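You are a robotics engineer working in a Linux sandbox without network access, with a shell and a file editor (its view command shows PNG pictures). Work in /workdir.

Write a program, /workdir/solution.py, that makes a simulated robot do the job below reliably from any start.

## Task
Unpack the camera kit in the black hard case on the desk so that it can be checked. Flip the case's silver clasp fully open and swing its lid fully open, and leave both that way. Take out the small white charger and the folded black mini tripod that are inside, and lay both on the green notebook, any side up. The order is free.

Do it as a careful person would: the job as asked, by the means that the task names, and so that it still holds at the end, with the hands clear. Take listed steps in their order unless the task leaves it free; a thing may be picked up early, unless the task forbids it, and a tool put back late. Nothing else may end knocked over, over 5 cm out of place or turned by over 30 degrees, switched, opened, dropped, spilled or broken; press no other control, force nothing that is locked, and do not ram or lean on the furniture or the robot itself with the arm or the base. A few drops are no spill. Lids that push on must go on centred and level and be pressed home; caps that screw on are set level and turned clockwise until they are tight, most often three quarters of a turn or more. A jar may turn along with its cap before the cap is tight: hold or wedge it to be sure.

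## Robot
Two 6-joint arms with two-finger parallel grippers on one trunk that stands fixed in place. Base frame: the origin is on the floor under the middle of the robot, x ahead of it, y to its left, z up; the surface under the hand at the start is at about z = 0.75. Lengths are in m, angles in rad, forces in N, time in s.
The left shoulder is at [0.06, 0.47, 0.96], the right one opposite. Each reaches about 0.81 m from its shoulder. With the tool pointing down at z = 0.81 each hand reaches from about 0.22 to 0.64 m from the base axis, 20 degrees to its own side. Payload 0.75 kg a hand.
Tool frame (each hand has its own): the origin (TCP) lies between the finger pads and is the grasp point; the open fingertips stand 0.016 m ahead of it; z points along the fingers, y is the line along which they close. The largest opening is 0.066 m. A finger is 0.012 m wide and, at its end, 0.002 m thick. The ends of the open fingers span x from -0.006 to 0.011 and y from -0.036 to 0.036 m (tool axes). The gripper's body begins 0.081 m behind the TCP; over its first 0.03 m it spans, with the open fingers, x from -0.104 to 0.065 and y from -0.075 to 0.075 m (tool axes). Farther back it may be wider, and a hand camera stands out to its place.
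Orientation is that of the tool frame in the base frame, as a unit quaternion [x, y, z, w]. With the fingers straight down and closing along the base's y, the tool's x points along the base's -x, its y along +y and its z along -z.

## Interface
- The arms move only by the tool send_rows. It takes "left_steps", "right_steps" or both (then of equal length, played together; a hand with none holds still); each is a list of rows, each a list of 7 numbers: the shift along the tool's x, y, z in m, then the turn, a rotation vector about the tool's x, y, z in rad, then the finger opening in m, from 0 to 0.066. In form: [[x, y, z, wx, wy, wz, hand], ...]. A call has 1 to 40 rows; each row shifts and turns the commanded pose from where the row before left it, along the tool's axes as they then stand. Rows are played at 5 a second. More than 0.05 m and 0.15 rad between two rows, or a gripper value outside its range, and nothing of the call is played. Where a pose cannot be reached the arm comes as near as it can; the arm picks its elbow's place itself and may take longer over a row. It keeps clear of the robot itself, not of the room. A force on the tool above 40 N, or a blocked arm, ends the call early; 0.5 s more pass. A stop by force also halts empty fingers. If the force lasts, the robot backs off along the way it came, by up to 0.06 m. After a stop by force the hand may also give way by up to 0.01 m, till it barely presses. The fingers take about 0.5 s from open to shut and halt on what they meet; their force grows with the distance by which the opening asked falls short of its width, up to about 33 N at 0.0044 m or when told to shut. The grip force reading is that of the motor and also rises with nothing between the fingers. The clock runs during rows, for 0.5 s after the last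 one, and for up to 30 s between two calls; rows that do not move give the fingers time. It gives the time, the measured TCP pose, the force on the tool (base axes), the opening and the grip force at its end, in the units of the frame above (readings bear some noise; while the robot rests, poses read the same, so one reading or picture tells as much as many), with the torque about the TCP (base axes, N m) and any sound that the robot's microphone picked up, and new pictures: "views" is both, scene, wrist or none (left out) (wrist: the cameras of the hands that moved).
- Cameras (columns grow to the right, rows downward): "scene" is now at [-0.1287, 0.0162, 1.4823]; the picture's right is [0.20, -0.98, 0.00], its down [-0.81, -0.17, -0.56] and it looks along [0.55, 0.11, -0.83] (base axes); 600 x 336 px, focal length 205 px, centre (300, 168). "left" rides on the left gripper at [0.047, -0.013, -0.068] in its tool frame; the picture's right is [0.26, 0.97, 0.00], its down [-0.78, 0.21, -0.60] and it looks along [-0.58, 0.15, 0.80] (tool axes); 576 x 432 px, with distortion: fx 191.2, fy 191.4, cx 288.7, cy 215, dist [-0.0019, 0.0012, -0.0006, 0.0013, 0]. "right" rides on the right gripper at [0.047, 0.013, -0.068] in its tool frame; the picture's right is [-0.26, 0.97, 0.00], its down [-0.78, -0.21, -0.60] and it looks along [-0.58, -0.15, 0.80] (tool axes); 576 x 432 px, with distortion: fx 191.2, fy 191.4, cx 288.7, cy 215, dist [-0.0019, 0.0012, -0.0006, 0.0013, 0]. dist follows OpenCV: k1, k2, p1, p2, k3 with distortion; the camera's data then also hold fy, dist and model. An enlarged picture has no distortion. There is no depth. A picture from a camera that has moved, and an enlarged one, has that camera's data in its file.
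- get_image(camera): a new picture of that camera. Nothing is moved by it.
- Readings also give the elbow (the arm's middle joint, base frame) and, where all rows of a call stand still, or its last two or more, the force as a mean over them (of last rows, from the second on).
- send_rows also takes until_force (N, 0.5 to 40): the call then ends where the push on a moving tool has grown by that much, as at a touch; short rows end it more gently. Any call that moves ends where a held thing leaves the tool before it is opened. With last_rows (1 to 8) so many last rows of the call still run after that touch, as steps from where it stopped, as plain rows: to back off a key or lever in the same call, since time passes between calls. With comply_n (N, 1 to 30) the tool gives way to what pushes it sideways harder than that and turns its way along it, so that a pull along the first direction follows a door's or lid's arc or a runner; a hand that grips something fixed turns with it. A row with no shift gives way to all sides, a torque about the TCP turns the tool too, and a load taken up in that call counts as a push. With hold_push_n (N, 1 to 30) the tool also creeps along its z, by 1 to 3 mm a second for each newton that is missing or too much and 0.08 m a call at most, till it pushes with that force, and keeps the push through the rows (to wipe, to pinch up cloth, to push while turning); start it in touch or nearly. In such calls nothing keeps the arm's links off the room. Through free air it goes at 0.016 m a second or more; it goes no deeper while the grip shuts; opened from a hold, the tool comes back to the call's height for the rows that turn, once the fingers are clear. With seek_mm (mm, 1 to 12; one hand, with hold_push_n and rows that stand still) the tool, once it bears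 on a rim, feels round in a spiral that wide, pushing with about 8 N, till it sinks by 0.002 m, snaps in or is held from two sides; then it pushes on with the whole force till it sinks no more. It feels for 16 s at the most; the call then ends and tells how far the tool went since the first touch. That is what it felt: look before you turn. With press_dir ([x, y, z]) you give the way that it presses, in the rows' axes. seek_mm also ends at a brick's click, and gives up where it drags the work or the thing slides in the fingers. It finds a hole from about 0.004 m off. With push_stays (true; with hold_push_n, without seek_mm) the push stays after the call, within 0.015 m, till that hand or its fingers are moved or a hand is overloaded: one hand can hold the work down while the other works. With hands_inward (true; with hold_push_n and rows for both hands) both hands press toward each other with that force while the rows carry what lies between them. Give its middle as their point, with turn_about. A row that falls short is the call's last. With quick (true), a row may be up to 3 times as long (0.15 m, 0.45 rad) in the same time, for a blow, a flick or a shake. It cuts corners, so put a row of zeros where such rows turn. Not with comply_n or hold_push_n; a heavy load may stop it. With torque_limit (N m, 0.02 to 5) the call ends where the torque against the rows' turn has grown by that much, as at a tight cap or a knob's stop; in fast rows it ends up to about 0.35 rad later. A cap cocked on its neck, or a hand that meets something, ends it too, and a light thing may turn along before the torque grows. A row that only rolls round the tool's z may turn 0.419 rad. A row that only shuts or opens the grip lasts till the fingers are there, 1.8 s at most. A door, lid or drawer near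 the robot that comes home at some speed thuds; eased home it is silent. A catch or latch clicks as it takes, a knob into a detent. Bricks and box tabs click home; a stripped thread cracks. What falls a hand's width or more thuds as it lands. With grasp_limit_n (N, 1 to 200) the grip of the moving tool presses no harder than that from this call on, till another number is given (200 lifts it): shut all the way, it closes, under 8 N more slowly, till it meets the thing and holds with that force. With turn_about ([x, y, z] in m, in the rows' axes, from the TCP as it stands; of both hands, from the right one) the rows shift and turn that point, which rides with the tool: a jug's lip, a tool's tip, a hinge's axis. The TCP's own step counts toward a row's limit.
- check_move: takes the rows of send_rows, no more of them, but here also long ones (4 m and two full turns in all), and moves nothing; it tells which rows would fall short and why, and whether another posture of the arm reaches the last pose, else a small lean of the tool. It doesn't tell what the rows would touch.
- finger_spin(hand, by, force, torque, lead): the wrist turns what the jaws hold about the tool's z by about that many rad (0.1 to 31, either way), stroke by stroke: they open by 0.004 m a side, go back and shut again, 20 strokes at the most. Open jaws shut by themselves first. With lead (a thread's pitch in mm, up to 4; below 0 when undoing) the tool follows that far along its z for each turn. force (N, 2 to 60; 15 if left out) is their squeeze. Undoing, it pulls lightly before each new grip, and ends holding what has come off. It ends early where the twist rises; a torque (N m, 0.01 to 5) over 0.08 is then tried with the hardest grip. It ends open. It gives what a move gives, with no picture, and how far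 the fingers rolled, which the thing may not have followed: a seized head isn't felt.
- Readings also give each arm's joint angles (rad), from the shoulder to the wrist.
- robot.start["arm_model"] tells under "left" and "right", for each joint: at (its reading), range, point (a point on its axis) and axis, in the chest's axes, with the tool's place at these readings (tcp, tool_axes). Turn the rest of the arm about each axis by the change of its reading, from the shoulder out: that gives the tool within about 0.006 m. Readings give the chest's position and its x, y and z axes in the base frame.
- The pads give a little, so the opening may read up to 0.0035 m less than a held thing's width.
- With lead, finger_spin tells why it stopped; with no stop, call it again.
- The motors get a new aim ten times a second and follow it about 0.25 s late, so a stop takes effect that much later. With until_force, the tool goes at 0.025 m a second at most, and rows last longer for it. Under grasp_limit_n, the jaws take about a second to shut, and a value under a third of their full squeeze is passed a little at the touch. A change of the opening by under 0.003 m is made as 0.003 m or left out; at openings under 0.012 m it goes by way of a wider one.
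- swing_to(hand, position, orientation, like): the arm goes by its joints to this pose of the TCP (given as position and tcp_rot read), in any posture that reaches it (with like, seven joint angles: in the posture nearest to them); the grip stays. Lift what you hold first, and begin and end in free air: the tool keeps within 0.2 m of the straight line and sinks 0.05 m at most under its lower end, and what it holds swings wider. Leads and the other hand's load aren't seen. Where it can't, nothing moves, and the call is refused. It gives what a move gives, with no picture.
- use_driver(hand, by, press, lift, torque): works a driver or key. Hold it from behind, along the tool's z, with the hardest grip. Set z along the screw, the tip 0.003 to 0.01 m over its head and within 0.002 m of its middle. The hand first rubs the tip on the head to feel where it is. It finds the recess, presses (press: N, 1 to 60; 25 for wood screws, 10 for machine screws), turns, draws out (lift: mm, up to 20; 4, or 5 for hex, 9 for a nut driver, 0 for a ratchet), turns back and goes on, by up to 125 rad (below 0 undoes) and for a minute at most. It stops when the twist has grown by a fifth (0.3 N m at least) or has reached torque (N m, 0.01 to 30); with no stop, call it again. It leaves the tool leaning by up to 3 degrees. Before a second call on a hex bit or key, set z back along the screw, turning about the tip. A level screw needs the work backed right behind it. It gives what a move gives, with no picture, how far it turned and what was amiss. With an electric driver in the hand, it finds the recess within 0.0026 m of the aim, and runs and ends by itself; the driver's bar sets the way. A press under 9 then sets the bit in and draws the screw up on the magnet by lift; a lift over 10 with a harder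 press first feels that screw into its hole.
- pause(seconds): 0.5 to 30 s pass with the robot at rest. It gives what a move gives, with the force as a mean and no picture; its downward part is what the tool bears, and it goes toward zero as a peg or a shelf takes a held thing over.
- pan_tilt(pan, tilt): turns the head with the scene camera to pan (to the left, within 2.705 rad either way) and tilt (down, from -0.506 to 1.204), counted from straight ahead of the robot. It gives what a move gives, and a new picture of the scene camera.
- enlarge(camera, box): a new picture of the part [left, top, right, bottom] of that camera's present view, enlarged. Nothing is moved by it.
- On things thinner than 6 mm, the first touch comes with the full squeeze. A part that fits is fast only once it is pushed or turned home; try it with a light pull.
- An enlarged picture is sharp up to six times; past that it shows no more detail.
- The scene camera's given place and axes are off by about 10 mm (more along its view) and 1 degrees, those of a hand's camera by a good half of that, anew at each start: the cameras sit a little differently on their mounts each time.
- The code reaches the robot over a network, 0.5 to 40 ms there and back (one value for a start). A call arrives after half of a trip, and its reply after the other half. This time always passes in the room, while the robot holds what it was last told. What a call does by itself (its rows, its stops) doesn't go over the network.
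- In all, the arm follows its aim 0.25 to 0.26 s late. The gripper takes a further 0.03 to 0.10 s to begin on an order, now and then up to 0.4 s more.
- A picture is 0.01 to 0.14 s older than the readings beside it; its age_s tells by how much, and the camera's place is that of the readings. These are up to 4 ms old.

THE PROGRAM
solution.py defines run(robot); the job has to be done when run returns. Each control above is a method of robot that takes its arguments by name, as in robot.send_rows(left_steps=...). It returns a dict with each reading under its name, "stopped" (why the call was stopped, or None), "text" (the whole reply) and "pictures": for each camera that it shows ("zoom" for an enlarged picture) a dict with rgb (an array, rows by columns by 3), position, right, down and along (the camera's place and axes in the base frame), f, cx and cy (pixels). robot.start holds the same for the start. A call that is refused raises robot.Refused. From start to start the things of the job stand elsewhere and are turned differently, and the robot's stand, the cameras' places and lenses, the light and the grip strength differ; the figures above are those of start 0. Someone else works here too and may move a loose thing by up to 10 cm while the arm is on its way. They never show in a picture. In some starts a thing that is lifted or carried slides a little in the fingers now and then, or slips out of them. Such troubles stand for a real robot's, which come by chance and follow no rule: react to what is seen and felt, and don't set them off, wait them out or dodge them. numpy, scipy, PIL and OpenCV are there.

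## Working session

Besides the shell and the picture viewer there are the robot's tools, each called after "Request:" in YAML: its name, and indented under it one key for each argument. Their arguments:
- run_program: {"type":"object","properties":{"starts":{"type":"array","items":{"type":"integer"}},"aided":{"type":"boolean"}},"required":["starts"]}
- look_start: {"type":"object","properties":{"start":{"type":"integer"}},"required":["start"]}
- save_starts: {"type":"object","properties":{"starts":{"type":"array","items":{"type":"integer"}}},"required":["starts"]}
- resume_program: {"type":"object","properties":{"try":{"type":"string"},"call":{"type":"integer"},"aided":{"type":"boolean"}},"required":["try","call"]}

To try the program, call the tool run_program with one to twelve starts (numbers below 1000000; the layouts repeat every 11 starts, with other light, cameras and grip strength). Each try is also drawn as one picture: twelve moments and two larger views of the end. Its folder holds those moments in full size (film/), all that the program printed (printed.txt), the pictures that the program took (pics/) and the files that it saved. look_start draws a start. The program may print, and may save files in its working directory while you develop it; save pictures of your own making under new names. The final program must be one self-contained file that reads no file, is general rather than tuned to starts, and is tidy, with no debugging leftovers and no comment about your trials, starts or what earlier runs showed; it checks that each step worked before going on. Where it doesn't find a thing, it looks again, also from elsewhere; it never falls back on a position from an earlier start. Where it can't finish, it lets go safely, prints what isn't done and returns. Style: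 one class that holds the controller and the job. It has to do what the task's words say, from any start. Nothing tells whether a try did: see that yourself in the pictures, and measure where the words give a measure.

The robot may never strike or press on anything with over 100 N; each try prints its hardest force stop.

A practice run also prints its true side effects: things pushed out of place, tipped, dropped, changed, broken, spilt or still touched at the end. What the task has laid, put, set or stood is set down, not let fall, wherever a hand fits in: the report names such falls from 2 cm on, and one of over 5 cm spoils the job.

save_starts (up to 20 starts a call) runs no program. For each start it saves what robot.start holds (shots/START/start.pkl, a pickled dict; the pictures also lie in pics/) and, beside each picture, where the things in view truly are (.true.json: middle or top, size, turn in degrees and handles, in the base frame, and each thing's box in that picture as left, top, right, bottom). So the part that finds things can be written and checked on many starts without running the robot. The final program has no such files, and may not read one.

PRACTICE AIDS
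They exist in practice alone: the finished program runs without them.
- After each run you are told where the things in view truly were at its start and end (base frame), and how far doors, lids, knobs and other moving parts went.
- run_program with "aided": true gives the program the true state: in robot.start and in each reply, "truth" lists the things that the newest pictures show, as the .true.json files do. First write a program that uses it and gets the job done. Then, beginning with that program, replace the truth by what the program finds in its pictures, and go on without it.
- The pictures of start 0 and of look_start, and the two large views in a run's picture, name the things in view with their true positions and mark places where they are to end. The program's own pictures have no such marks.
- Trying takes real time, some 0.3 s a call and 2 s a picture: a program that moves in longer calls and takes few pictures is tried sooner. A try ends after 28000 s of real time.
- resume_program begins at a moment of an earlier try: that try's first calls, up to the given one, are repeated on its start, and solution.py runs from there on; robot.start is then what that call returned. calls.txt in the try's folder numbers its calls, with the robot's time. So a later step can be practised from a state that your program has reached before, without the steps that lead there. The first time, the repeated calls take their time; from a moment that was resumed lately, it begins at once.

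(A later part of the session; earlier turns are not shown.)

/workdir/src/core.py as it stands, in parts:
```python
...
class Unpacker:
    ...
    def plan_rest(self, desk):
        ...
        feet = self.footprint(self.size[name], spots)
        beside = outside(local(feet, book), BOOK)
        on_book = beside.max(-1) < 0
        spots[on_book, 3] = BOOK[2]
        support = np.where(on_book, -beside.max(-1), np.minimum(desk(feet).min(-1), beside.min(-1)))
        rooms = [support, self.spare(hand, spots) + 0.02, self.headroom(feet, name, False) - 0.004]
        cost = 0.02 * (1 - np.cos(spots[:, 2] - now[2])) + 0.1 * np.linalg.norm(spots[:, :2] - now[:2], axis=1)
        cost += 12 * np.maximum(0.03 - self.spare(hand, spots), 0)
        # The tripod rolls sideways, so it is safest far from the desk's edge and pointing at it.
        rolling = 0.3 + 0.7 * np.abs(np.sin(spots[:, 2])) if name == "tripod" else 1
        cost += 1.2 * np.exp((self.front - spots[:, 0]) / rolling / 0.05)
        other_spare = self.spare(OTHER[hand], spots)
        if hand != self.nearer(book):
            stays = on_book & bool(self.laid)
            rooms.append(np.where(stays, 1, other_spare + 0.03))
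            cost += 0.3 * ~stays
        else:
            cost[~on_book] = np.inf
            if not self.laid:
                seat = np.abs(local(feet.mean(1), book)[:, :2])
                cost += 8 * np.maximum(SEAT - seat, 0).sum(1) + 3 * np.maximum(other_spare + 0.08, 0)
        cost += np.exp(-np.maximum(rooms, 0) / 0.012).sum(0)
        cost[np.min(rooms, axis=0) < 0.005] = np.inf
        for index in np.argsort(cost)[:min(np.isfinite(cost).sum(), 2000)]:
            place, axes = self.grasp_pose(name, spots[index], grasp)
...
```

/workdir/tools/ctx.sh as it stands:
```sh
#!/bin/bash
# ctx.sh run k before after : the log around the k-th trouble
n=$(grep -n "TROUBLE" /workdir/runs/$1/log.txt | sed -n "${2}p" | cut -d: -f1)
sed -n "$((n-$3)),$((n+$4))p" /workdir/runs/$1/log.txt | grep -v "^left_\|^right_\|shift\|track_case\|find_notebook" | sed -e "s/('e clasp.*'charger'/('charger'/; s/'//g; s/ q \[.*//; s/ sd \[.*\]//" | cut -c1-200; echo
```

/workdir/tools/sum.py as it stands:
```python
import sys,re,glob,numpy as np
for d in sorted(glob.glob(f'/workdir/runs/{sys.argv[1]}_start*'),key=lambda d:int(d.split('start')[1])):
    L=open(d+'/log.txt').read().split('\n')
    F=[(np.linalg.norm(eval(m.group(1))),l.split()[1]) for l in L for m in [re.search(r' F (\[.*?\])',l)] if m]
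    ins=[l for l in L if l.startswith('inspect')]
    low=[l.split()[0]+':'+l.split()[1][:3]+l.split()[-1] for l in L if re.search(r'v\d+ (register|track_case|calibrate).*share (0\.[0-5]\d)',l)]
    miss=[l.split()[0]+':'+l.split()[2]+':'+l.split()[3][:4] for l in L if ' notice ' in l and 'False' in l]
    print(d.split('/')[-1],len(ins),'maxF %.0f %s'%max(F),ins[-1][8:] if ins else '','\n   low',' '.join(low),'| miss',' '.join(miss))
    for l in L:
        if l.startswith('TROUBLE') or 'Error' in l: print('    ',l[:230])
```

Request:
run_program:
  starts: [2300,2302,2304,2305,3401,3402,3403,3404]

```text
start 2300: the program ran to its end; ended at 417 s after 323 calls; force stops 0; side effects: none; picture: runs/030_start2300/film.png
truly, at the start (base frame, m): hard case clasp middle [0.36, 0.047, 0.826], turned to 0.0 degrees (shut 0.0, open 100.0); hard case lid middle [0.36, 0.149, 0.849], turned to -0.0 degrees (shut 0.0, open 115.0); notebook middle [0.326, -0.221, 0.756], turned 159.0 degrees; hard case middle [0.36, 0.146, 0.789], turned 0.0 degrees
truly, at the end (base frame, m): hard case clasp middle [0.363, 0.041, 0.808], turned to 100.0 degrees (shut 0.0, open 100.0); hard case lid middle [0.377, 0.307, 0.909], turned to 115.0 degrees (shut 0.0, open 115.0); plug charger middle [0.365, -0.187, 0.775], turned -105.0 degrees; notebook middle [0.326, -0.221, 0.756], turned 159.0 degrees; folded mini tripod middle [0.269, -0.272, 0.775], turned 180.0 degrees; rear tripod leg middle [0.326, -0.275, 0.778], turned to -0.0 degrees (shut 0.0, open 55.0); front tripod leg middle [0.326, -0.262, 0.783], turned to -0.0 degrees (shut 0.0, open 55.0); lower tripod leg middle [0.326, -0.264, 0.769], turned to 0.0 degrees (shut 0.0, open 55.0);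 hard case middle [0.368, 0.149, 0.789], turned -3.0 degrees
truly, parts that move: hard case clasp turns from 0 (shut) to 100 (open) degrees: 0 at the start, 0 to 100 on the way, 100 at the end; hard case lid turns from 0 (shut) to 115 (open) degrees: -0 at the start, -0 to 115 on the way, 115 at the end; cable drawer slides from 0 (shut) to 312 (open) mm: 0 at the start, 0 to 0 on the way, 0 at the end; pencil drawer slides from 0 (shut) to 312 (open) mm: 0 at the start, 0 to 0 on the way, 0 at the end; front tripod leg turns from 0 (shut) to 55 (open) degrees: -0 at the start, -0 to 0.1 on the way, -0 at the end; rear tripod leg turns from 0 (shut) to 55 (open) degrees: -0 at the start, -0 to -0 on the way, -0 at the end; lower tripod leg turns from 0 (shut) to 55 (open) degrees: -0 at the start, -0 to 0.1 on the way, 0 at the end
done

start 2302: the program ran to its end; ended at 429 s after 328 calls; force stops 0; side effects: none; picture: runs/030_start2302/film.png
truly, at the start (base frame, m): hard case clasp middle [0.36, 0.047, 0.826], turned to 0.0 degrees (shut 0.0, open 100.0); hard case lid middle [0.36, 0.149, 0.849], turned to -0.0 degrees (shut 0.0, open 115.0); notebook middle [0.364, -0.16, 0.756], turned -124.0 degrees; hard case middle [0.36, 0.146, 0.789], turned 0.0 degrees
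truly, at the end (base frame, m): hard case clasp middle [0.363, 0.042, 0.808], turned to 100.0 degrees (shut 0.0, open 100.0); hard case lid middle [0.383, 0.308, 0.909], turned to 115.0 degrees (shut 0.0, open 115.0); plug charger middle [0.43, -0.171, 0.775], turned -28.0 degrees; notebook middle [0.364, -0.159, 0.756], turned -124.0 degrees; folded mini tripod middle [0.315, -0.148, 0.775], turned 138.0 degrees; rear tripod leg middle [0.356, -0.188, 0.778], turned to -0.0 degrees (shut 0.0, open 55.0); front tripod leg middle [0.364, -0.178, 0.783], turned to -0.0 degrees (shut 0.0, open 55.0); lower tripod leg middle [0.363, -0.18, 0.769], turned to 0.0 degrees (shut 0.0, open 55.0); hard case middle [0.371, 0.15, 0.789], turned -4.0 degrees
truly, parts that move: hard case clasp turns from 0 (shut) to 100 (open) degrees: 0 at the start, 0 to 100 on the way, 100 at the end; hard case lid turns from 0 (shut) to 115 (open) degrees: -0 at the start, -0 to 115 on the way, 115 at the end; cable drawer slides from 0 (shut) to 312 (open) mm: 0 at the start, 0 to 0 on the way, 0 at the end; pencil drawer slides from 0 (shut) to 312 (open) mm: 0 at the start, 0 to 0 on the way, 0 at the end; front tripod leg turns from 0 (shut) to 55 (open) degrees: -0 at the start, -0 to 0.3 on the way, -0 at the end; rear tripod leg turns from 0 (shut) to 55 (open) degrees: -0 at the start, -0 to -0 on the way, -0 at the end; lower tripod leg turns from 0 (shut) to 55 (open) degrees: -0 at the start, -0 to 0.2 on the way, 0 at the end; drum of reel number fifteen turns from 0 (shut) to 360 (open) degrees: -29 at the start, -29 to -29 on the way, -29 at the end
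done

start 2304: the program ran to its end; ended at 455 s after 343 calls; force stops 0; side effects: none; picture: runs/030_start2304/film.png
truly, at the start (base frame, m): hard case clasp middle [0.41, 0.047, 0.826], turned to 0.0 degrees (shut 0.0, open 100.0); hard case lid middle [0.41, 0.149, 0.849], turned to -0.0 degrees (shut 0.0, open 115.0); notebook middle [0.345, -0.189, 0.756], turned -21.0 degrees; hard case middle [0.41, 0.146, 0.789], turned 0.0 degrees
truly, at the end (base frame, m): hard case clasp middle [0.418, 0.046, 0.808], turned to 100.0 degrees (shut 0.0, open 100.0); hard case lid middle [0.411, 0.313, 0.909], turned to 115.0 degrees (shut 0.0, open 115.0); plug charger middle [0.402, -0.148, 0.775], turned -29.0 degrees; notebook middle [0.345, -0.189, 0.756], turned -21.0 degrees; folded mini tripod middle [0.361, -0.22, 0.775], turned 8.0 degrees; front tripod leg middle [0.306, -0.238, 0.783], turned to -0.0 degrees (shut 0.0, open 55.0); rear tripod leg middle [0.304, -0.226, 0.778], turned to -0.0 degrees (shut 0.0, open 55.0); lower tripod leg middle [0.306, -0.236, 0.769], turned to -0.0 degrees (shut 0.0, open 55.0); hard case middle [0.415, 0.154, 0.789], turned 2.0 degrees
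truly, parts that move: hard case clasp turns from 0 (shut) to 100 (open) degrees: 0 at the start, 0 to 100 on the way, 100 at the end; hard case lid turns from 0 (shut) to 115 (open) degrees: -0 at the start, -0 to 115 on the way, 115 at the end; cable drawer slides from 0 (shut) to 312 (open) mm: 0 at the start, 0 to 0 on the way, 0 at the end; pencil drawer slides from 0 (shut) to 312 (open) mm: 0 at the start, 0 to 0 on the way, 0 at the end; front tripod leg turns from 0 (shut) to 55 (open) degrees: -0 at the start, -0 to 0.1 on the way, -0 at the end; rear tripod leg turns from 0 (shut) to 55 (open) degrees: -0 at the start, -0 to -0 on the way, -0 at the end; lower tripod leg turns from 0 (shut) to 55 (open) degrees: -0 at the start, -0 to 0.2 on the way, -0 at the end; top desk drawer slides from 0 (shut) to 343 (open) mm: 0 at the start, 0 to 0 on the way, 0 at the end
done

start 2305: the program ran to its end; ended at 454 s after 370 calls; force stops 0; side effects: none; picture: runs/030_start2305/film.png
truly, at the start (base frame, m): hard case clasp middle [0.36, 0.047, 0.826], turned to 0.0 degrees (shut 0.0, open 100.0); hard case lid middle [0.36, 0.149, 0.849], turned to -0.0 degrees (shut 0.0, open 115.0); notebook middle [0.305, -0.18, 0.756], turned -169.0 degrees; hard case middle [0.36, 0.146, 0.789], turned 0.0 degrees
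truly, at the end (base frame, m): hard case clasp middle [0.366, 0.04, 0.808], turned to 100.0 degrees (shut 0.0, open 100.0); hard case lid middle [0.376, 0.307, 0.909], turned to 115.0 degrees (shut 0.0, open 115.0); plug charger middle [0.347, -0.241, 0.775], turned -76.0 degrees; notebook middle [0.305, -0.18, 0.756], turned -169.0 degrees; folded mini tripod middle [0.252, -0.137, 0.775], turned 180.0 degrees; rear tripod leg middle [0.309, -0.14, 0.778], turned to -0.0 degrees (shut 0.0, open 55.0); hard case middle [0.37, 0.148, 0.789], turned -2.0 degrees; front tripod leg middle [0.309, -0.127, 0.783], turned to -0.0 degrees (shut 0.0, open 55.0); lower tripod leg middle [0.309, -0.13, 0.769], turned to -0.0 degrees (shut 0.0, open 55.0)
truly, parts that move: hard case clasp turns from 0 (shut) to 100 (open) degrees: 0 at the start, 0 to 100 on the way, 100 at the end; hard case lid turns from 0 (shut) to 115 (open) degrees: -0 at the start, -0 to 115 on the way, 115 at the end; cable drawer slides from 0 (shut) to 312 (open) mm: 0 at the start, 0 to 0 on the way, 0 at the end; pencil drawer slides from 0 (shut) to 312 (open) mm: 0 at the start, 0 to 0 on the way, 0 at the end; front tripod leg turns from 0 (shut) to 55 (open) degrees: -0 at the start, -0 to 0.1 on the way, -0 at the end; rear tripod leg turns from 0 (shut) to 55 (open) degrees: -0 at the start, -0 to -0 on the way, -0 at the end; lower tripod leg turns from 0 (shut) to 55 (open) degrees: -0 at the start, -0 to 0.2 on the way, -0 at the end
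unpack: the fingers missed the charger
done

start 3401: the program ran to its end; ended at 426 s after 326 calls; force stops 0; side effects: none; picture: runs/030_start3401/film.png
truly, at the start (base frame, m): hard case clasp middle [0.36, -0.003, 0.826], turned to 0.0 degrees (shut 0.0, open 100.0); hard case lid middle [0.36, 0.099, 0.849], turned to -0.0 degrees (shut 0.0, open 115.0); notebook middle [0.397, -0.291, 0.756], turned -7.0 degrees; hard case middle [0.36, 0.096, 0.789], turned 0.0 degrees
truly, at the end (base frame, m): hard case clasp middle [0.361, -0.017, 0.808], turned to 100.0 degrees (shut 0.0, open 100.0); hard case lid middle [0.366, 0.25, 0.909], turned to 115.0 degrees (shut 0.0, open 115.0); plug charger middle [0.425, -0.256, 0.775], turned -105.0 degrees; notebook middle [0.397, -0.291, 0.756], turned -7.0 degrees; folded mini tripod middle [0.363, -0.309, 0.775], turned 135.0 degrees; rear tripod leg middle [0.401, -0.351, 0.778], turned to -0.0 degrees (shut 0.0, open 55.0); front tripod leg middle [0.41, -0.342, 0.783], turned to -0.0 degrees (shut 0.0, open 55.0); lower tripod leg middle [0.408, -0.343, 0.769], turned to -0.0 degrees (shut 0.0, open 55.0)
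truly, parts that move: hard case clasp turns from 0 (shut) to 100 (open) degrees: 0 at the start, 0 to 100 on the way, 100 at the end; hard case lid turns from 0 (shut) to 115 (open) degrees: -0 at the start, -0 to 115 on the way, 115 at the end; cable drawer slides from 0 (shut) to 312 (open) mm: 0 at the start, 0 to 0 on the way, 0 at the end; pencil drawer slides from 0 (shut) to 312 (open) mm: 0 at the start, 0 to 0 on the way, 0 at the end; front tripod leg turns from 0 (shut) to 55 (open) degrees: -0 at the start, -0 to 0.1 on the way, -0 at the end; rear tripod leg turns from 0 (shut) to 55 (open) degrees: -0 at the start, -0 to -0 on the way, -0 at the end; lower tripod leg turns from 0 (shut) to 55 (open) degrees: -0 at the start, -0 to 0.2 on the way, -0 at the end; top desk drawer slides from 0 (shut) to 343 (open) mm: 0 at the start, 0 to 0 on the way, 0 at the end
done

start 3402: the program ran to its end; ended at 506 s after 417 calls; force stops 0; side effects: none; picture: runs/030_start3402/film.png
truly, at the start (base frame, m): hard case clasp middle [0.36, 0.047, 0.826], turned to 0.0 degrees (shut 0.0, open 100.0); hard case lid middle [0.36, 0.149, 0.849], turned to -0.0 degrees (shut 0.0, open 115.0); notebook middle [0.364, -0.16, 0.756], turned -124.0 degrees; hard case middle [0.36, 0.146, 0.789], turned 0.0 degrees
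truly, at the end (base frame, m): hard case clasp middle [0.361, 0.042, 0.808], turned to 100.0 degrees (shut 0.0, open 100.0); hard case lid middle [0.377, 0.309, 0.909], turned to 115.0 degrees (shut 0.0, open 115.0); plug charger middle [0.416, -0.168, 0.775], turned 148.0 degrees; notebook middle [0.364, -0.16, 0.756], turned -124.0 degrees; folded mini tripod middle [0.323, -0.114, 0.775], turned 107.0 degrees; rear tripod leg middle [0.336, -0.17, 0.778], turned to -0.0 degrees (shut 0.0, open 55.0); front tripod leg middle [0.349, -0.166, 0.783], turned to -0.0 degrees (shut 0.0, open 55.0); lower tripod leg middle [0.346, -0.167, 0.769], turned to -0.0 degrees (shut 0.0, open 55.0); hard case middle [0.368, 0.15, 0.789], turned -3.0 degrees
truly, parts that move: hard case clasp turns from 0 (shut) to 100 (open) degrees: 0 at the start, 0 to 100 on the way, 100 at the end; hard case lid turns from 0 (shut) to 115 (open) degrees: -0 at the start, -0 to 115 on the way, 115 at the end; cable drawer slides from 0 (shut) to 312 (open) mm: 0 at the start, 0 to 0 on the way, 0 at the end; pencil drawer slides from 0 (shut) to 312 (open) mm: 0 at the start, 0 to 0 on the way, 0 at the end; front tripod leg turns from 0 (shut) to 55 (open) degrees: -0 at the start, -0 to -0 on the way, -0 at the end; rear tripod leg turns from 0 (shut) to 55 (open) degrees: -0 at the start, -0 to -0 on the way, -0 at the end; lower tripod leg turns from 0 (shut) to 55 (open) degrees: -0 at the start, -0 to 0.2 on the way, -0 at the end; drum of reel number fifteen turns from 0 (shut) to 360 (open) degrees: -29 at the start, -29 to -29 on the way, -29 at the end
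unpack: the left hand was stopped: stopped in row 7 (left hand): the held thing left the tool; the commanded pose is now the measured one
unpack: the charger has moved
done

start 3403: the program ran to its end; ended at 530 s after 430 calls; force stops 0; side effects: none; picture: runs/030_start3403/film.png
truly, at the start (base frame, m): hard case clasp middle [0.36, 0.047, 0.826], turned to 0.0 degrees (shut 0.0, open 100.0); hard case lid middle [0.36, 0.149, 0.849], turned to -0.0 degrees (shut 0.0, open 115.0); notebook middle [0.36, -0.249, 0.756], turned -139.0 degrees; hard case middle [0.36, 0.146, 0.789], turned 0.0 degrees
truly, at the end (base frame, m): hard case clasp middle [0.366, 0.045, 0.808], turned to 100.0 degrees (shut 0.0, open 100.0); hard case lid middle [0.361, 0.312, 0.909], turned to 115.0 degrees (shut 0.0, open 115.0); plug charger middle [0.419, -0.283, 0.775], turned -48.0 degrees; notebook middle [0.357, -0.241, 0.756], turned -138.0 degrees; folded mini tripod middle [0.359, -0.216, 0.782], turned 0.0 degrees; rear tripod leg middle [0.302, -0.218, 0.783], turned to -0.0 degrees (shut 0.0, open 55.0); front tripod leg middle [0.303, -0.225, 0.77], turned to -0.0 degrees (shut 0.0, open 55.0); lower tripod leg middle [0.303, -0.211, 0.771], turned to 0.0 degrees (shut 0.0, open 55.0); hard case middle [0.364, 0.153, 0.789], turned 1.0 degrees
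truly, parts that move: hard case clasp turns from 0 (shut) to 100 (open) degrees: 0 at the start, 0 to 100 on the way, 100 at the end; hard case lid turns from 0 (shut) to 115 (open) degrees: -0 at the start, -0 to 115 on the way, 115 at the end; cable drawer slides from 0 (shut) to 312 (open) mm: 0 at the start, 0 to 0 on the way, 0 at the end; pencil drawer slides from 0 (shut) to 312 (open) mm: 0 at the start, 0 to 0 on the way, 0 at the end; front tripod leg turns from 0 (shut) to 55 (open) degrees: -0 at the start, -0 to -0 on the way, -0 at the end; rear tripod leg turns from 0 (shut) to 55 (open) degrees: -0 at the start, -0 to -0 on the way, -0 at the end; lower tripod leg turns from 0 (shut) to 55 (open) degrees: -0 at the start, -0 to -0 on the way, 0 at the end
unpack: the charger has moved
unpack: the right hand was stopped: stopped in row 7 (right hand): the held thing left the tool; the commanded pose is now the measured one
unpack: the left hand was stopped: stopped in row 7 (left hand): the held thing left the tool; the commanded pose is now the measured one
done

start 3404: the program ran to its end; ended at 441 s after 345 calls; force stops 0; side effects: none; picture: runs/030_start3404/film.png
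truly, at the start (base frame, m): hard case clasp middle [0.41, 0.047, 0.826], turned to 0.0 degrees (shut 0.0, open 100.0); hard case lid middle [0.41, 0.149, 0.849], turned to -0.0 degrees (shut 0.0, open 115.0); notebook middle [0.345, -0.189, 0.756], turned -21.0 degrees; hard case middle [0.41, 0.146, 0.789], turned 0.0 degrees
truly, at the end (base frame, m): hard case clasp middle [0.408, 0.041, 0.808], turned to 100.0 degrees (shut 0.0, open 100.0); hard case lid middle [0.423, 0.307, 0.909], turned to 115.0 degrees (shut 0.0, open 115.0); plug charger middle [0.393, -0.151, 0.775], turned -15.0 degrees; notebook middle [0.345, -0.189, 0.756], turned -21.0 degrees; folded mini tripod middle [0.301, -0.221, 0.775], turned -180.0 degrees; rear tripod leg middle [0.358, -0.223, 0.778], turned to -0.0 degrees (shut 0.0, open 55.0); front tripod leg middle [0.358, -0.21, 0.783], turned to -0.0 degrees (shut 0.0, open 55.0); lower tripod leg middle [0.358, -0.213, 0.769], turned to -0.0 degrees (shut 0.0, open 55.0); hard case middle [0.414, 0.149, 0.789], turned -3.0 degrees
truly, parts that move: hard case clasp turns from 0 (shut) to 100 (open) degrees: 0 at the start, 0 to 100 on the way, 100 at the end; hard case lid turns from 0 (shut) to 115 (open) degrees: -0 at the start, -0 to 115 on the way, 115 at the end; cable drawer slides from 0 (shut) to 312 (open) mm: 0 at the start, 0 to 0 on the way, 0 at the end; pencil drawer slides from 0 (shut) to 312 (open) mm: 0 at the start, 0 to 0 on the way, 0 at the end; front tripod leg turns from 0 (shut) to 55 (open) degrees: -0 at the start, -0 to -0 on the way, -0 at the end; rear tripod leg turns from 0 (shut) to 55 (open) degrees: -0 at the start, -0 to -0 on the way, -0 at the end; lower tripod leg turns from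 0 (shut) to 55 (open) degrees: -0 at the start, -0 to 0.1 on the way, -0 at the end; top desk drawer slides from 0 (shut) to 343 (open) mm: 0 at the start, 0 to 0 on the way, 0 at the end
done
```

```bash
cd /workdir && python tools/sum.py 030 | cut -c1-260; grep -h -B2 "opened" runs/030_*/log.txt | grep -v "^--" | sed -e "s/ q \[.*//; s/stroke set_down//" | awk '{printf "%s%s", $0, (NR%3?" |":"\n")}' | sed 's/  */ /g; s/open [0-9.]* //g' | cut -c1-200 | head -40; tools/ctx.sh 030_start2305 1 22 2
```

```text
030_start2300 7 maxF 22 open_clasp [] case [361.3 149.   -3.    0. ] lid 114.0 clasp 100 {'tripod': 0.01, 'charger': 0.028} 
   low v076:reg0.42 | miss 
030_start2302 7 maxF 28 pick [] case [383.4 145.8  -5.7   0. ] lid 113.7 clasp 98 {'tripod': 0.037, 'charger': 0.019} 
   low v043:reg0.00 v074:reg0.59 v076:reg0.34 | miss v066:glance:trip v081:notebook_moved:char
030_start2304 7 maxF 30 carry [] case [452.9 169.5   1.2   0. ] lid 114.9 clasp 98 {'tripod': 0.017, 'charger': 0.025} 
   low v043:reg0.00 v076:reg0.00 | miss v046:glance:char v060:glance:trip v066:glance:trip
030_start2305 8 maxF 29 unpack [] case [365.5 155.3  -1.4   0. ] lid 115.3 clasp 98 {'tripod': 0.015, 'charger': 0.022} 
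   low v043:reg0.00 v053:reg0.00 v086:reg0.38 | miss v045:glance:char v046:glance:char v091:notebook_moved:char
     TROUBLE unpack RuntimeError('the fingers missed the charger') ['unpack', 'pick', 'pick']
030_start3401 7 maxF 29 carry [] case [365.   95.4  -1.4   0. ] lid 114.7 clasp 98 {'charger': 0.03, 'tripod': 0.012} 
   low v013:tra0.59 v076:reg0.41 | miss 
030_start3402 9 maxF 26 carry [] case [359.5 143.9  -1.5   0. ] lid 114.9 clasp 98 {'tripod': 0.025, 'charger': 0.019} 
   low v067:reg0.54 v069:reg0.47 v100:reg0.43 v102:reg0.43 | miss v039:inspect:char v092:glance:trip v107:notebook_moved:char
     TROUBLE unpack RuntimeError('the left hand was stopped: stopped in row 7 (left hand): the held thing left the tool; the commanded pose is now the measured one') ['unpack', 'stroke', 'stroke', 'drive', 'drive']
     TROUBLE unpack RuntimeError('the charger has moved') ['unpack', 'pick', 'pick']
030_start3403 10 maxF 32 carry [] case [371.6 157.9   1.9   0. ] lid 115.5 clasp 100 {'tripod': 0.02, 'charger': 0.018} 
   low v108:reg0.31 | miss v079:glance:trip v085:glance:trip v090:inspect:trip v098:glance:trip v113:notebook_moved:char
     TROUBLE unpack RuntimeError('the charger has moved') ['unpack', 'pick', 'pick']
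     TROUBLE unpack RuntimeError('the right hand was stopped: stopped in row 7 (right hand): the held thing left the tool; the commanded pose is now the measured one') ['unpack', 'stroke', 'stroke', 'drive', 'drive']
     TROUBLE unpack RuntimeError('the left hand was stopped: stopped in row 7 (left hand): the held thing left the tool; the commanded pose is now the measured one') ['unpack', 'stroke', 'stroke', 'drive', 'drive']
030_start3404 7 maxF 33 carry [] case [413.4 150.7  -2.4   0. ] lid 114.0 clasp 98 {'tripod': 0.011, 'charger': 0.032} 
   low v043:reg0.00 | miss 
 left err [-0.4 -0.7 6.3] F [0.1, 0.9, 16.3] z 27 | left err [-0.3 0. 0.4] F [-5.5, 10.7, -2.3] z 27 | opened left F [-8.4, 15.4, -1.8] z 28.9
 right err [ 1.1 -0.7 4.2] F [-0.1, 1.6, 15.0] z 32 | right err [ 1.1 -0.6 -0.4] F [4.0, 3.8, -8.1] z 33 | opened right F [4.4, 3.3, -6.9] z 33.0
 left err [ 1.7 -1.1 3.8] F [-2.7, 0.9, 8.9] z 32 | left err [0.7 0.6 0.8] F [-2.6, 1.3, -6.2] z 33 | opened left F [2.7, -5.3, -4.7] z 32.9
 left err [-0.1 0.1 4.5] F [3.3, -7.1, 12.1] z 20 | left err [-0.9 2.4 0.3] F [-0.2, 2.8, -4.4] z 20 | opened left F [7.3, -15.3, -4.4] z 20.4
 right err [-0. 0.2 3.5] F [-0.8, 0.6, 17.5] z 37 | right err [-0.1 -0.2 0.5] F [1.0, 2.9, -11.1] z 37 | opened right F [2.7, 1.2, -9.4] z 37.4
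 left err [ 1.7 -3.3 2.9] F [2.0, -3.3, 7.3] z 23 | left err [ 0.5 -0.5 -1.5] F [-0.9, 3.7, -6.8] z 24 | opened left F [4.4, -6.6, -5.3] z 24.4
 right err [0.8 1. 4.1] F [-2.6, -1.8, 12.3] z 32 | right err [-0.7 0.1 -0.5] F [0.4, -0.6, -6.6] z 33 | opened right F [3.8, 2.0, -4.8] z 33.0
 left err [ 1. -0.3 4.7] F [-7.0, 7.2, 13.4] z 33 | left err [-0.5 -0.2 0.6] F [3.9, -2.9, -5.9] z 33 | opened left F [3.8, -3.6, -5.5] z 33.4
 left err [-0.5 -0.1 6. ] F [-0.7, 1.5, 11.8] z 21 | left err [-1. 1.8 0.4] F [-1.9, 5.2, -4.4] z 21 | opened left F [-4.4, 8.4, -3.3] z 22.0
 right err [1. 1.2 3.8] F [-3.0, -2.9, 13.9] z 32 | right err [ 0.6 0.8 -1.1] F [0.4, 0.6, -7.7] z 32 | opened right F [0.4, 1.2, -7.7] z 32.5
 left err [ 3.3 -1.7 6.6] F [10.4, -11.8, 13.4] z 27 | left err [2.1 0.2 0.1] F [16.8, -22.3, -4.2] z 27 | opened left F [10.1, -11.7, 0.1] z 26.8
 right err [-0.1 0.1 6.3] F [-2.0, -0.9, 12.9] z 34 | right err [-0.2 -0.4 0.2] F [7.3, 7.7, -5.7] z 34 | opened right F [11.2, 9.5, -6.6] z 34.3
 left err [ 0.7 -0.2 4.4] F [8.9, -7.0, 12.5] z 32 | left err [-0.4 0.9 0.4] F [3.2, -3.3, -7.3] z 33 | opened left F [-1.1, 0.2, 0.5] z 32.9
 left err [ 0.1 -1.4 6.9] F [-6.6, 9.3, 13.5] z 22 | left err [-0.3 -0.7 0. ] F [-2.5, 3.3, -1.3] z 22 | opened left F [9.6, -15.2, -0.4] z 21.1
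 right err [2.7 3.5 9.3] F [-3.4, -4.6, 24.7] z 37 | right err [2.7 3.7 1.6] F [-2.0, -3.7, -8.7] z 39 | opened right F [-2.2, -1.7, -7.3] z 39.5
 left err [ 0. -2. 6.2] F [-1.1, 3.0, 12.7] z 27 | left err [-0.3 -1.3 0. ] F [5.5, -9.3, -3.8] z 27 | opened left F [6.8, -13.9, -4.6] z 26.1
 right err [1.6 1.5 7. ] F [3.4, 0.2, 19.6] z 34 | right err [-0.4 0.4 1. ] F [9.7, 6.1, -9.1] z 35 | opened right F [4.7, 2.9, -8.4] z 35.4
 left err [ 1.8 -1.3 5.1] F [-1.3, 0.4, 9.3] z 33 | left err [1. 0.6 0.4] F [0.1, -0.9, -8.7] z 33 | opened left F [6.6, -6.3, -8.1] z 34.1
 left err [-1.7 -0.4 6.2] F [-1.7, 3.4, 12.8] z 21 | left err [-1.8 0.2 0.2] F [6.7, -14.1, -4.6] z 21 | opened left F [3.7, -7.9, -4.7] z 21.7
 right err [0. 0.6 4.7] F [1.4, 0.9, 11.7] z 33 | right err [-1.3 -1.1 0.1] F [0.9, 1.0, -8.2] z 33 | opened right F [3.8, 4.2, -7.9] z 33.5
 left err [-0.4 0. 4.3] F [-8.3, 18.7, 8.3] z 25 | left err [-0.4 -0.2 1.3] F [-5.2, 13.9, -3.5] z 27 | opened left F [0.2, -1.8, -3.4] z 27.1
 right err [1. 0.1 4.9] F [0.8, 0.5, 11.7] z 33 | right err [-1. -1.2 0.1] F [-0.3, -0.3, -8.5] z 33 | opened right F [-1.8, -0.6, 0.6] z 33.4
 left err [ 0.8 -0.2 4.1] F [-5.7, 7.6, 9.9] z 32 | left err [ 1.6 -0. 1.4] F [-4.1, 5.4, -6.7] z 33 | opened left F [-1.1, 2.0, -4.3] z 33.9
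 left err [-0.5 -0.8 4.5] F [-4.4, 12.4, 12.1] z 20 | left err [-0.4 -1.2 -0.4] F [6.7, -13.6, -4.0] z 20 | opened left F [7.4, -18.9, -3.3] z 19.5
 right err [1. 1.1 3.8] F [-0.1, 2.0, 13.9] z 32 | right err [-0.5 -0.6 -0.4] F [5.9, 3.5, -10.2] z 33 | opened right F [1.5, 0.5, 0.8] z 32.7
 left err [ 0.9 -2. 6.3] F [-7.2, 13.8, 8.8] z 24 | left err [-0.2 0.4 0.4] F [-0.1, 1.5, -5.1] z 24 | opened left F [-0.5, 2.7, -4.0] z 24.3
 right err [ 4.2 -1.8 11.4] F [-1.2, -3.4, 21.1] z 45 | right err [ 1.1 -2.1 0.1] F [-5.3, -6.1, -6.4] z 45 | opened right F [2.5, 1.8, -5.1] z 45.2
 left err [ 1.9 -0.3 6.3] F [-3.0, 5.8, 15.9] z 34 | left err [-0.1 0.8 0.9] F [2.2, -1.5, -4.7] z 35 | opened left F [3.0, -2.0, -5.1] z 35.4
 left err [-0.4 -0.9 5.5] F [1.8, -1.7, 7.0] z 21 | left err [-1. 0.8 0.3] F [4.7, -8.4, -5.6] z 21 | opened left F [-3.3, 5.6, -4.0] z 22.9
 right err [1. 0.7 6.2] F [1.0, 1.6, 13.4] z 35 | right err [-0.4 -0.2 0.2] F [5.1, 5.7, -8.2] z 35 | opened right F [7.9, 10.3, -5.8] z 35.0
 left err [0.1 0.1 5.7] F [2.9, -5.5, 9.9] z 26 | left err [-0.1 0.6 3.1] F [-8.3, 13.8, -3.7] z 29 | opened left F [15.6, -26.6, -3.1] z 28.0
 right err [3.4 0.1 9.7] F [-6.3, -3.0, 19.1] z 43 | right err [ 1.2 -0.2 0.9] F [-1.2, 0.3, -8.6] z 44 | opened right F [4.6, 3.6, -5.6] z 44.7
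 left err [ 2.5 -0.3 5.1] F [-1.4, 1.4, 10.4] z 33 | left err [2.4 0.1 0.3] F [1.0, -0.2, -6.2] z 33 | opened left F [3.5, -3.9, 0.1] z 33.3
 left err [-1.1 0.2 6.4] F [1.7, -3.7, 9.9] z 23 | left err [-1.1 -0. 2.6] F [1.4, -1.5, -3.2] z 26 | opened left F [-7.5, 13.5, -2.6] z 27.9
 right err [0.9 1.6 3.6] F [1.0, -0.2, 13.0] z 32 | right err [ 0.8 1.7 -1. ] F [8.0, 6.6, -9.2] z 32 | opened right F [2.2, 0.2, 0.1] z 32.0
 left err [ 0.9 -1.9 6. ] F [5.3, -6.7, 11.5] z 27 | left err [-0.3 -1. 0. ] F [5.1, -7.0, -4.7] z 27 | opened left F [3.0, -4.0, 0.3] z 26.4
 right err [0.2 0.6 5.5] F [1.2, 0.0, 15.3] z 34 | right err [-1. 0. 0.3] F [7.6, 7.7, -6.0] z 34 | opened right F [2.0, 1.7, -6.3] z 34.4
 move set_down left err [3.3 0.4 2.9] F [12.2, -5.9, 15.0] z 36 | left err [ 0.2 -1.1 0.2] F [14.6, -10.4, -1.3] z 36 | opened left F [-1.9, 1.1, 1.7] z 36.3
 left err [-0. 0.1 3. ] F [-0.4, 0.3, 7.9] z 18 | left err [-0.8 1. -1.9] F [4.6, -6.7, -5.7] z 18 | opened left F [10.8, -18.1, 0.9] z 17.1
 right err [0.9 1.2 2.3] F [1.3, 0.6, 8.5] z 30 | right err [-0.2 0.2 -0.2] F [2.1, 1.2, -10.2] z 33 | opened right F [1.8, 1.3, -9.6] z 34.2
  v040 notice inspect charger  [293.9  -9.2 119.4   0. ] h24 m0.98 0.85 0.45 0.47 0.14 0.13 0.31 0.30 m0.73
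inspect [charger, tripod] case [362.3 156.2  -2.4   0. ] lid 115.3 clasp 98 {charger: -0.088}
## inspect t 187.3
  grasp right {quarter: 2.0, lean: 0.0, pitch: 0.0, slide: 0.0, bite: 0.008, gap: 0.011, opening: 0.058} clear 0.0112
   move pick right err [-0.4  0.1  3. ] F [-1.4, -2.2, -2.0] open 0.0659 z 193
  v041 register x [ -7.5   1.   -1.  -13.7  10.5  36.9] share 0.87
  v042 notice look_at charger  [294.4 -12.2 120.2   0. ] h24 m0.98 1.00
  grasp right {quarter: 2.0, lean: 0.0, pitch: 0.0, slide: 0.0, bite: 0.008, gap: 0.011, opening: 0.058} clear 0.0112
   move pick right err [ 0.4 -1.3 -2.2] F [3.5, 6.9, -6.8] open 0.0659 z 128
  v043 register x [0. 0. 0. 0. 0. 0.] share 0.00
  v044 notice look_at charger  [292.2 -11.8 121.    0. ] h24 m0.92 1.00
  grasp right {quarter: 2.0, lean: 0.0, pitch: 0.0, slide: 0.0, bite: 0.008, gap: 0.011, opening: 0.058} clear 0.0131
   move pick right err [ 0.3 -0.3  2. ] F [-2.3, -6.4, -5.9] open 0.0577 z 48
  v045 notice glance charger  False h24 m0.50 0.21 0.30 0.29 m0.53 0.12 0.29 0.21 0.07
  GLANCE charger out None m0.50 0.21
   stroke pick right err [0.3 0.6 1.1] F [-4.3, -10.4, 4.6] open 0.0577 z 21
  v046 notice glance charger  False h24 m0.51 0.26 0.35 0.36 0.10 0.09 0.27 m0.53 0.42
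  GLANCE charger out None m0.51 0.26
TROUBLE unpack RuntimeError(the fingers missed the charger) [unpack, pick, pick]
   stroke draw_back right err [ 1.   1.7 -3. ] F [-1.0, -2.5, -8.1] open 0.0577 z 108
   stroke park right err [2.5 6.3 3.7] F [-1.0, -0.9, -9.9] open 0.0577 z 334
```

```bash
cd /workdir && python - <<'EOF'
s=open('src/core.py').read()
def rep(a,b):
    global s
    assert s.count(a)==1,(s.count(a),a)
    s=s.replace(a,b)
rep('''        # The tripod rolls sideways, so it is safest far from the desk's edge and pointing at it.
        rolling = 0.3 + 0.7 * np.abs(np.sin(spots[:, 2])) if name == "tripod" else 1
        cost += 1.2 * np.exp((self.front - spots[:, 0]) / rolling / 0.05)
''','')
rep('''            cost += 0.3 * ~stays
''','''            # What is to be lifted again is safest far from the desk's edge; the tripod rolls unless it points at it.
            rolling = 0.3 + 0.7 * np.abs(np.sin(spots[:, 2])) if name == "tripod" else 1
            cost += ~stays * (0.25 + 1.2 * np.exp((self.front - spots[:, 0]) / rolling / 0.05))
''')
open('src/core.py','w').write(s)
EOF
awk 'length>120' src/core.py; cat src/core.py src/dev.py > solution.py; grep -h "rest left" runs/030_*/log.txt | cut -c1-120
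```

```text
  rest left [310. -30.  60.   0.] front 0.212 book -0.096 desk 0.047 spare 0.031 0.080
  rest left [310. -30. 345.   0.] front 0.212 book -0.098 desk 0.043 spare 0.030 0.080
  rest left [300. -10. 120.   0.] front 0.228 book -0.070 desk 0.028 spare 0.070 0.073
  rest left [310. -10. 345.   0.] front 0.228 book -0.095 desk 0.023 spare 0.066 0.068
  rest left [400.   0. 150.   0.] front 0.304 book -0.084 desk 0.042 spare 0.030 0.044
  rest left [400.   0. 150.   0.] front 0.304 book -0.089 desk 0.042 spare 0.028 0.047
  rest left [290. -10. 120.   0.] front 0.212 book -0.086 desk 0.035 spare 0.056 0.081
  rest left [300. -20.   0.   0.] front 0.212 book -0.074 desk 0.032 spare 0.039 0.090
  rest left [280. -40.  60.   0.] front 0.220 book -0.175 desk 0.038 spare 0.036 0.111
  rest left [290. -40. 330.   0.] front 0.220 book -0.199 desk 0.018 spare 0.030 0.108
  rest left [290. -10.  30.   0.] front 0.212 book -0.075 desk 0.032 spare 0.068 0.070
  rest left [310. -20.   0.   0.] front 0.212 book -0.081 desk 0.025 spare 0.050 0.077
  rest left [330. -30.  60.   0.] front 0.228 book -0.125 desk 0.063 spare 0.031 0.082
  rest left [330. -30. 165.   0.] front 0.228 book -0.135 desk 0.047 spare 0.031 0.085
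  rest left [350. -10. 135.   0.] front 0.268 book -0.089 desk 0.037 spare 0.038 0.053
  rest left [350. -20.   0.   0.] front 0.268 book -0.086 desk 0.028 spare 0.030 0.061
  rest left [350. -20. 330.   0.] front 0.268 book -0.087 desk 0.030 spare 0.030 0.061
  rest left [350. -20. 330.   0.] front 0.268 book -0.087 desk 0.030 spare 0.030 0.061
```

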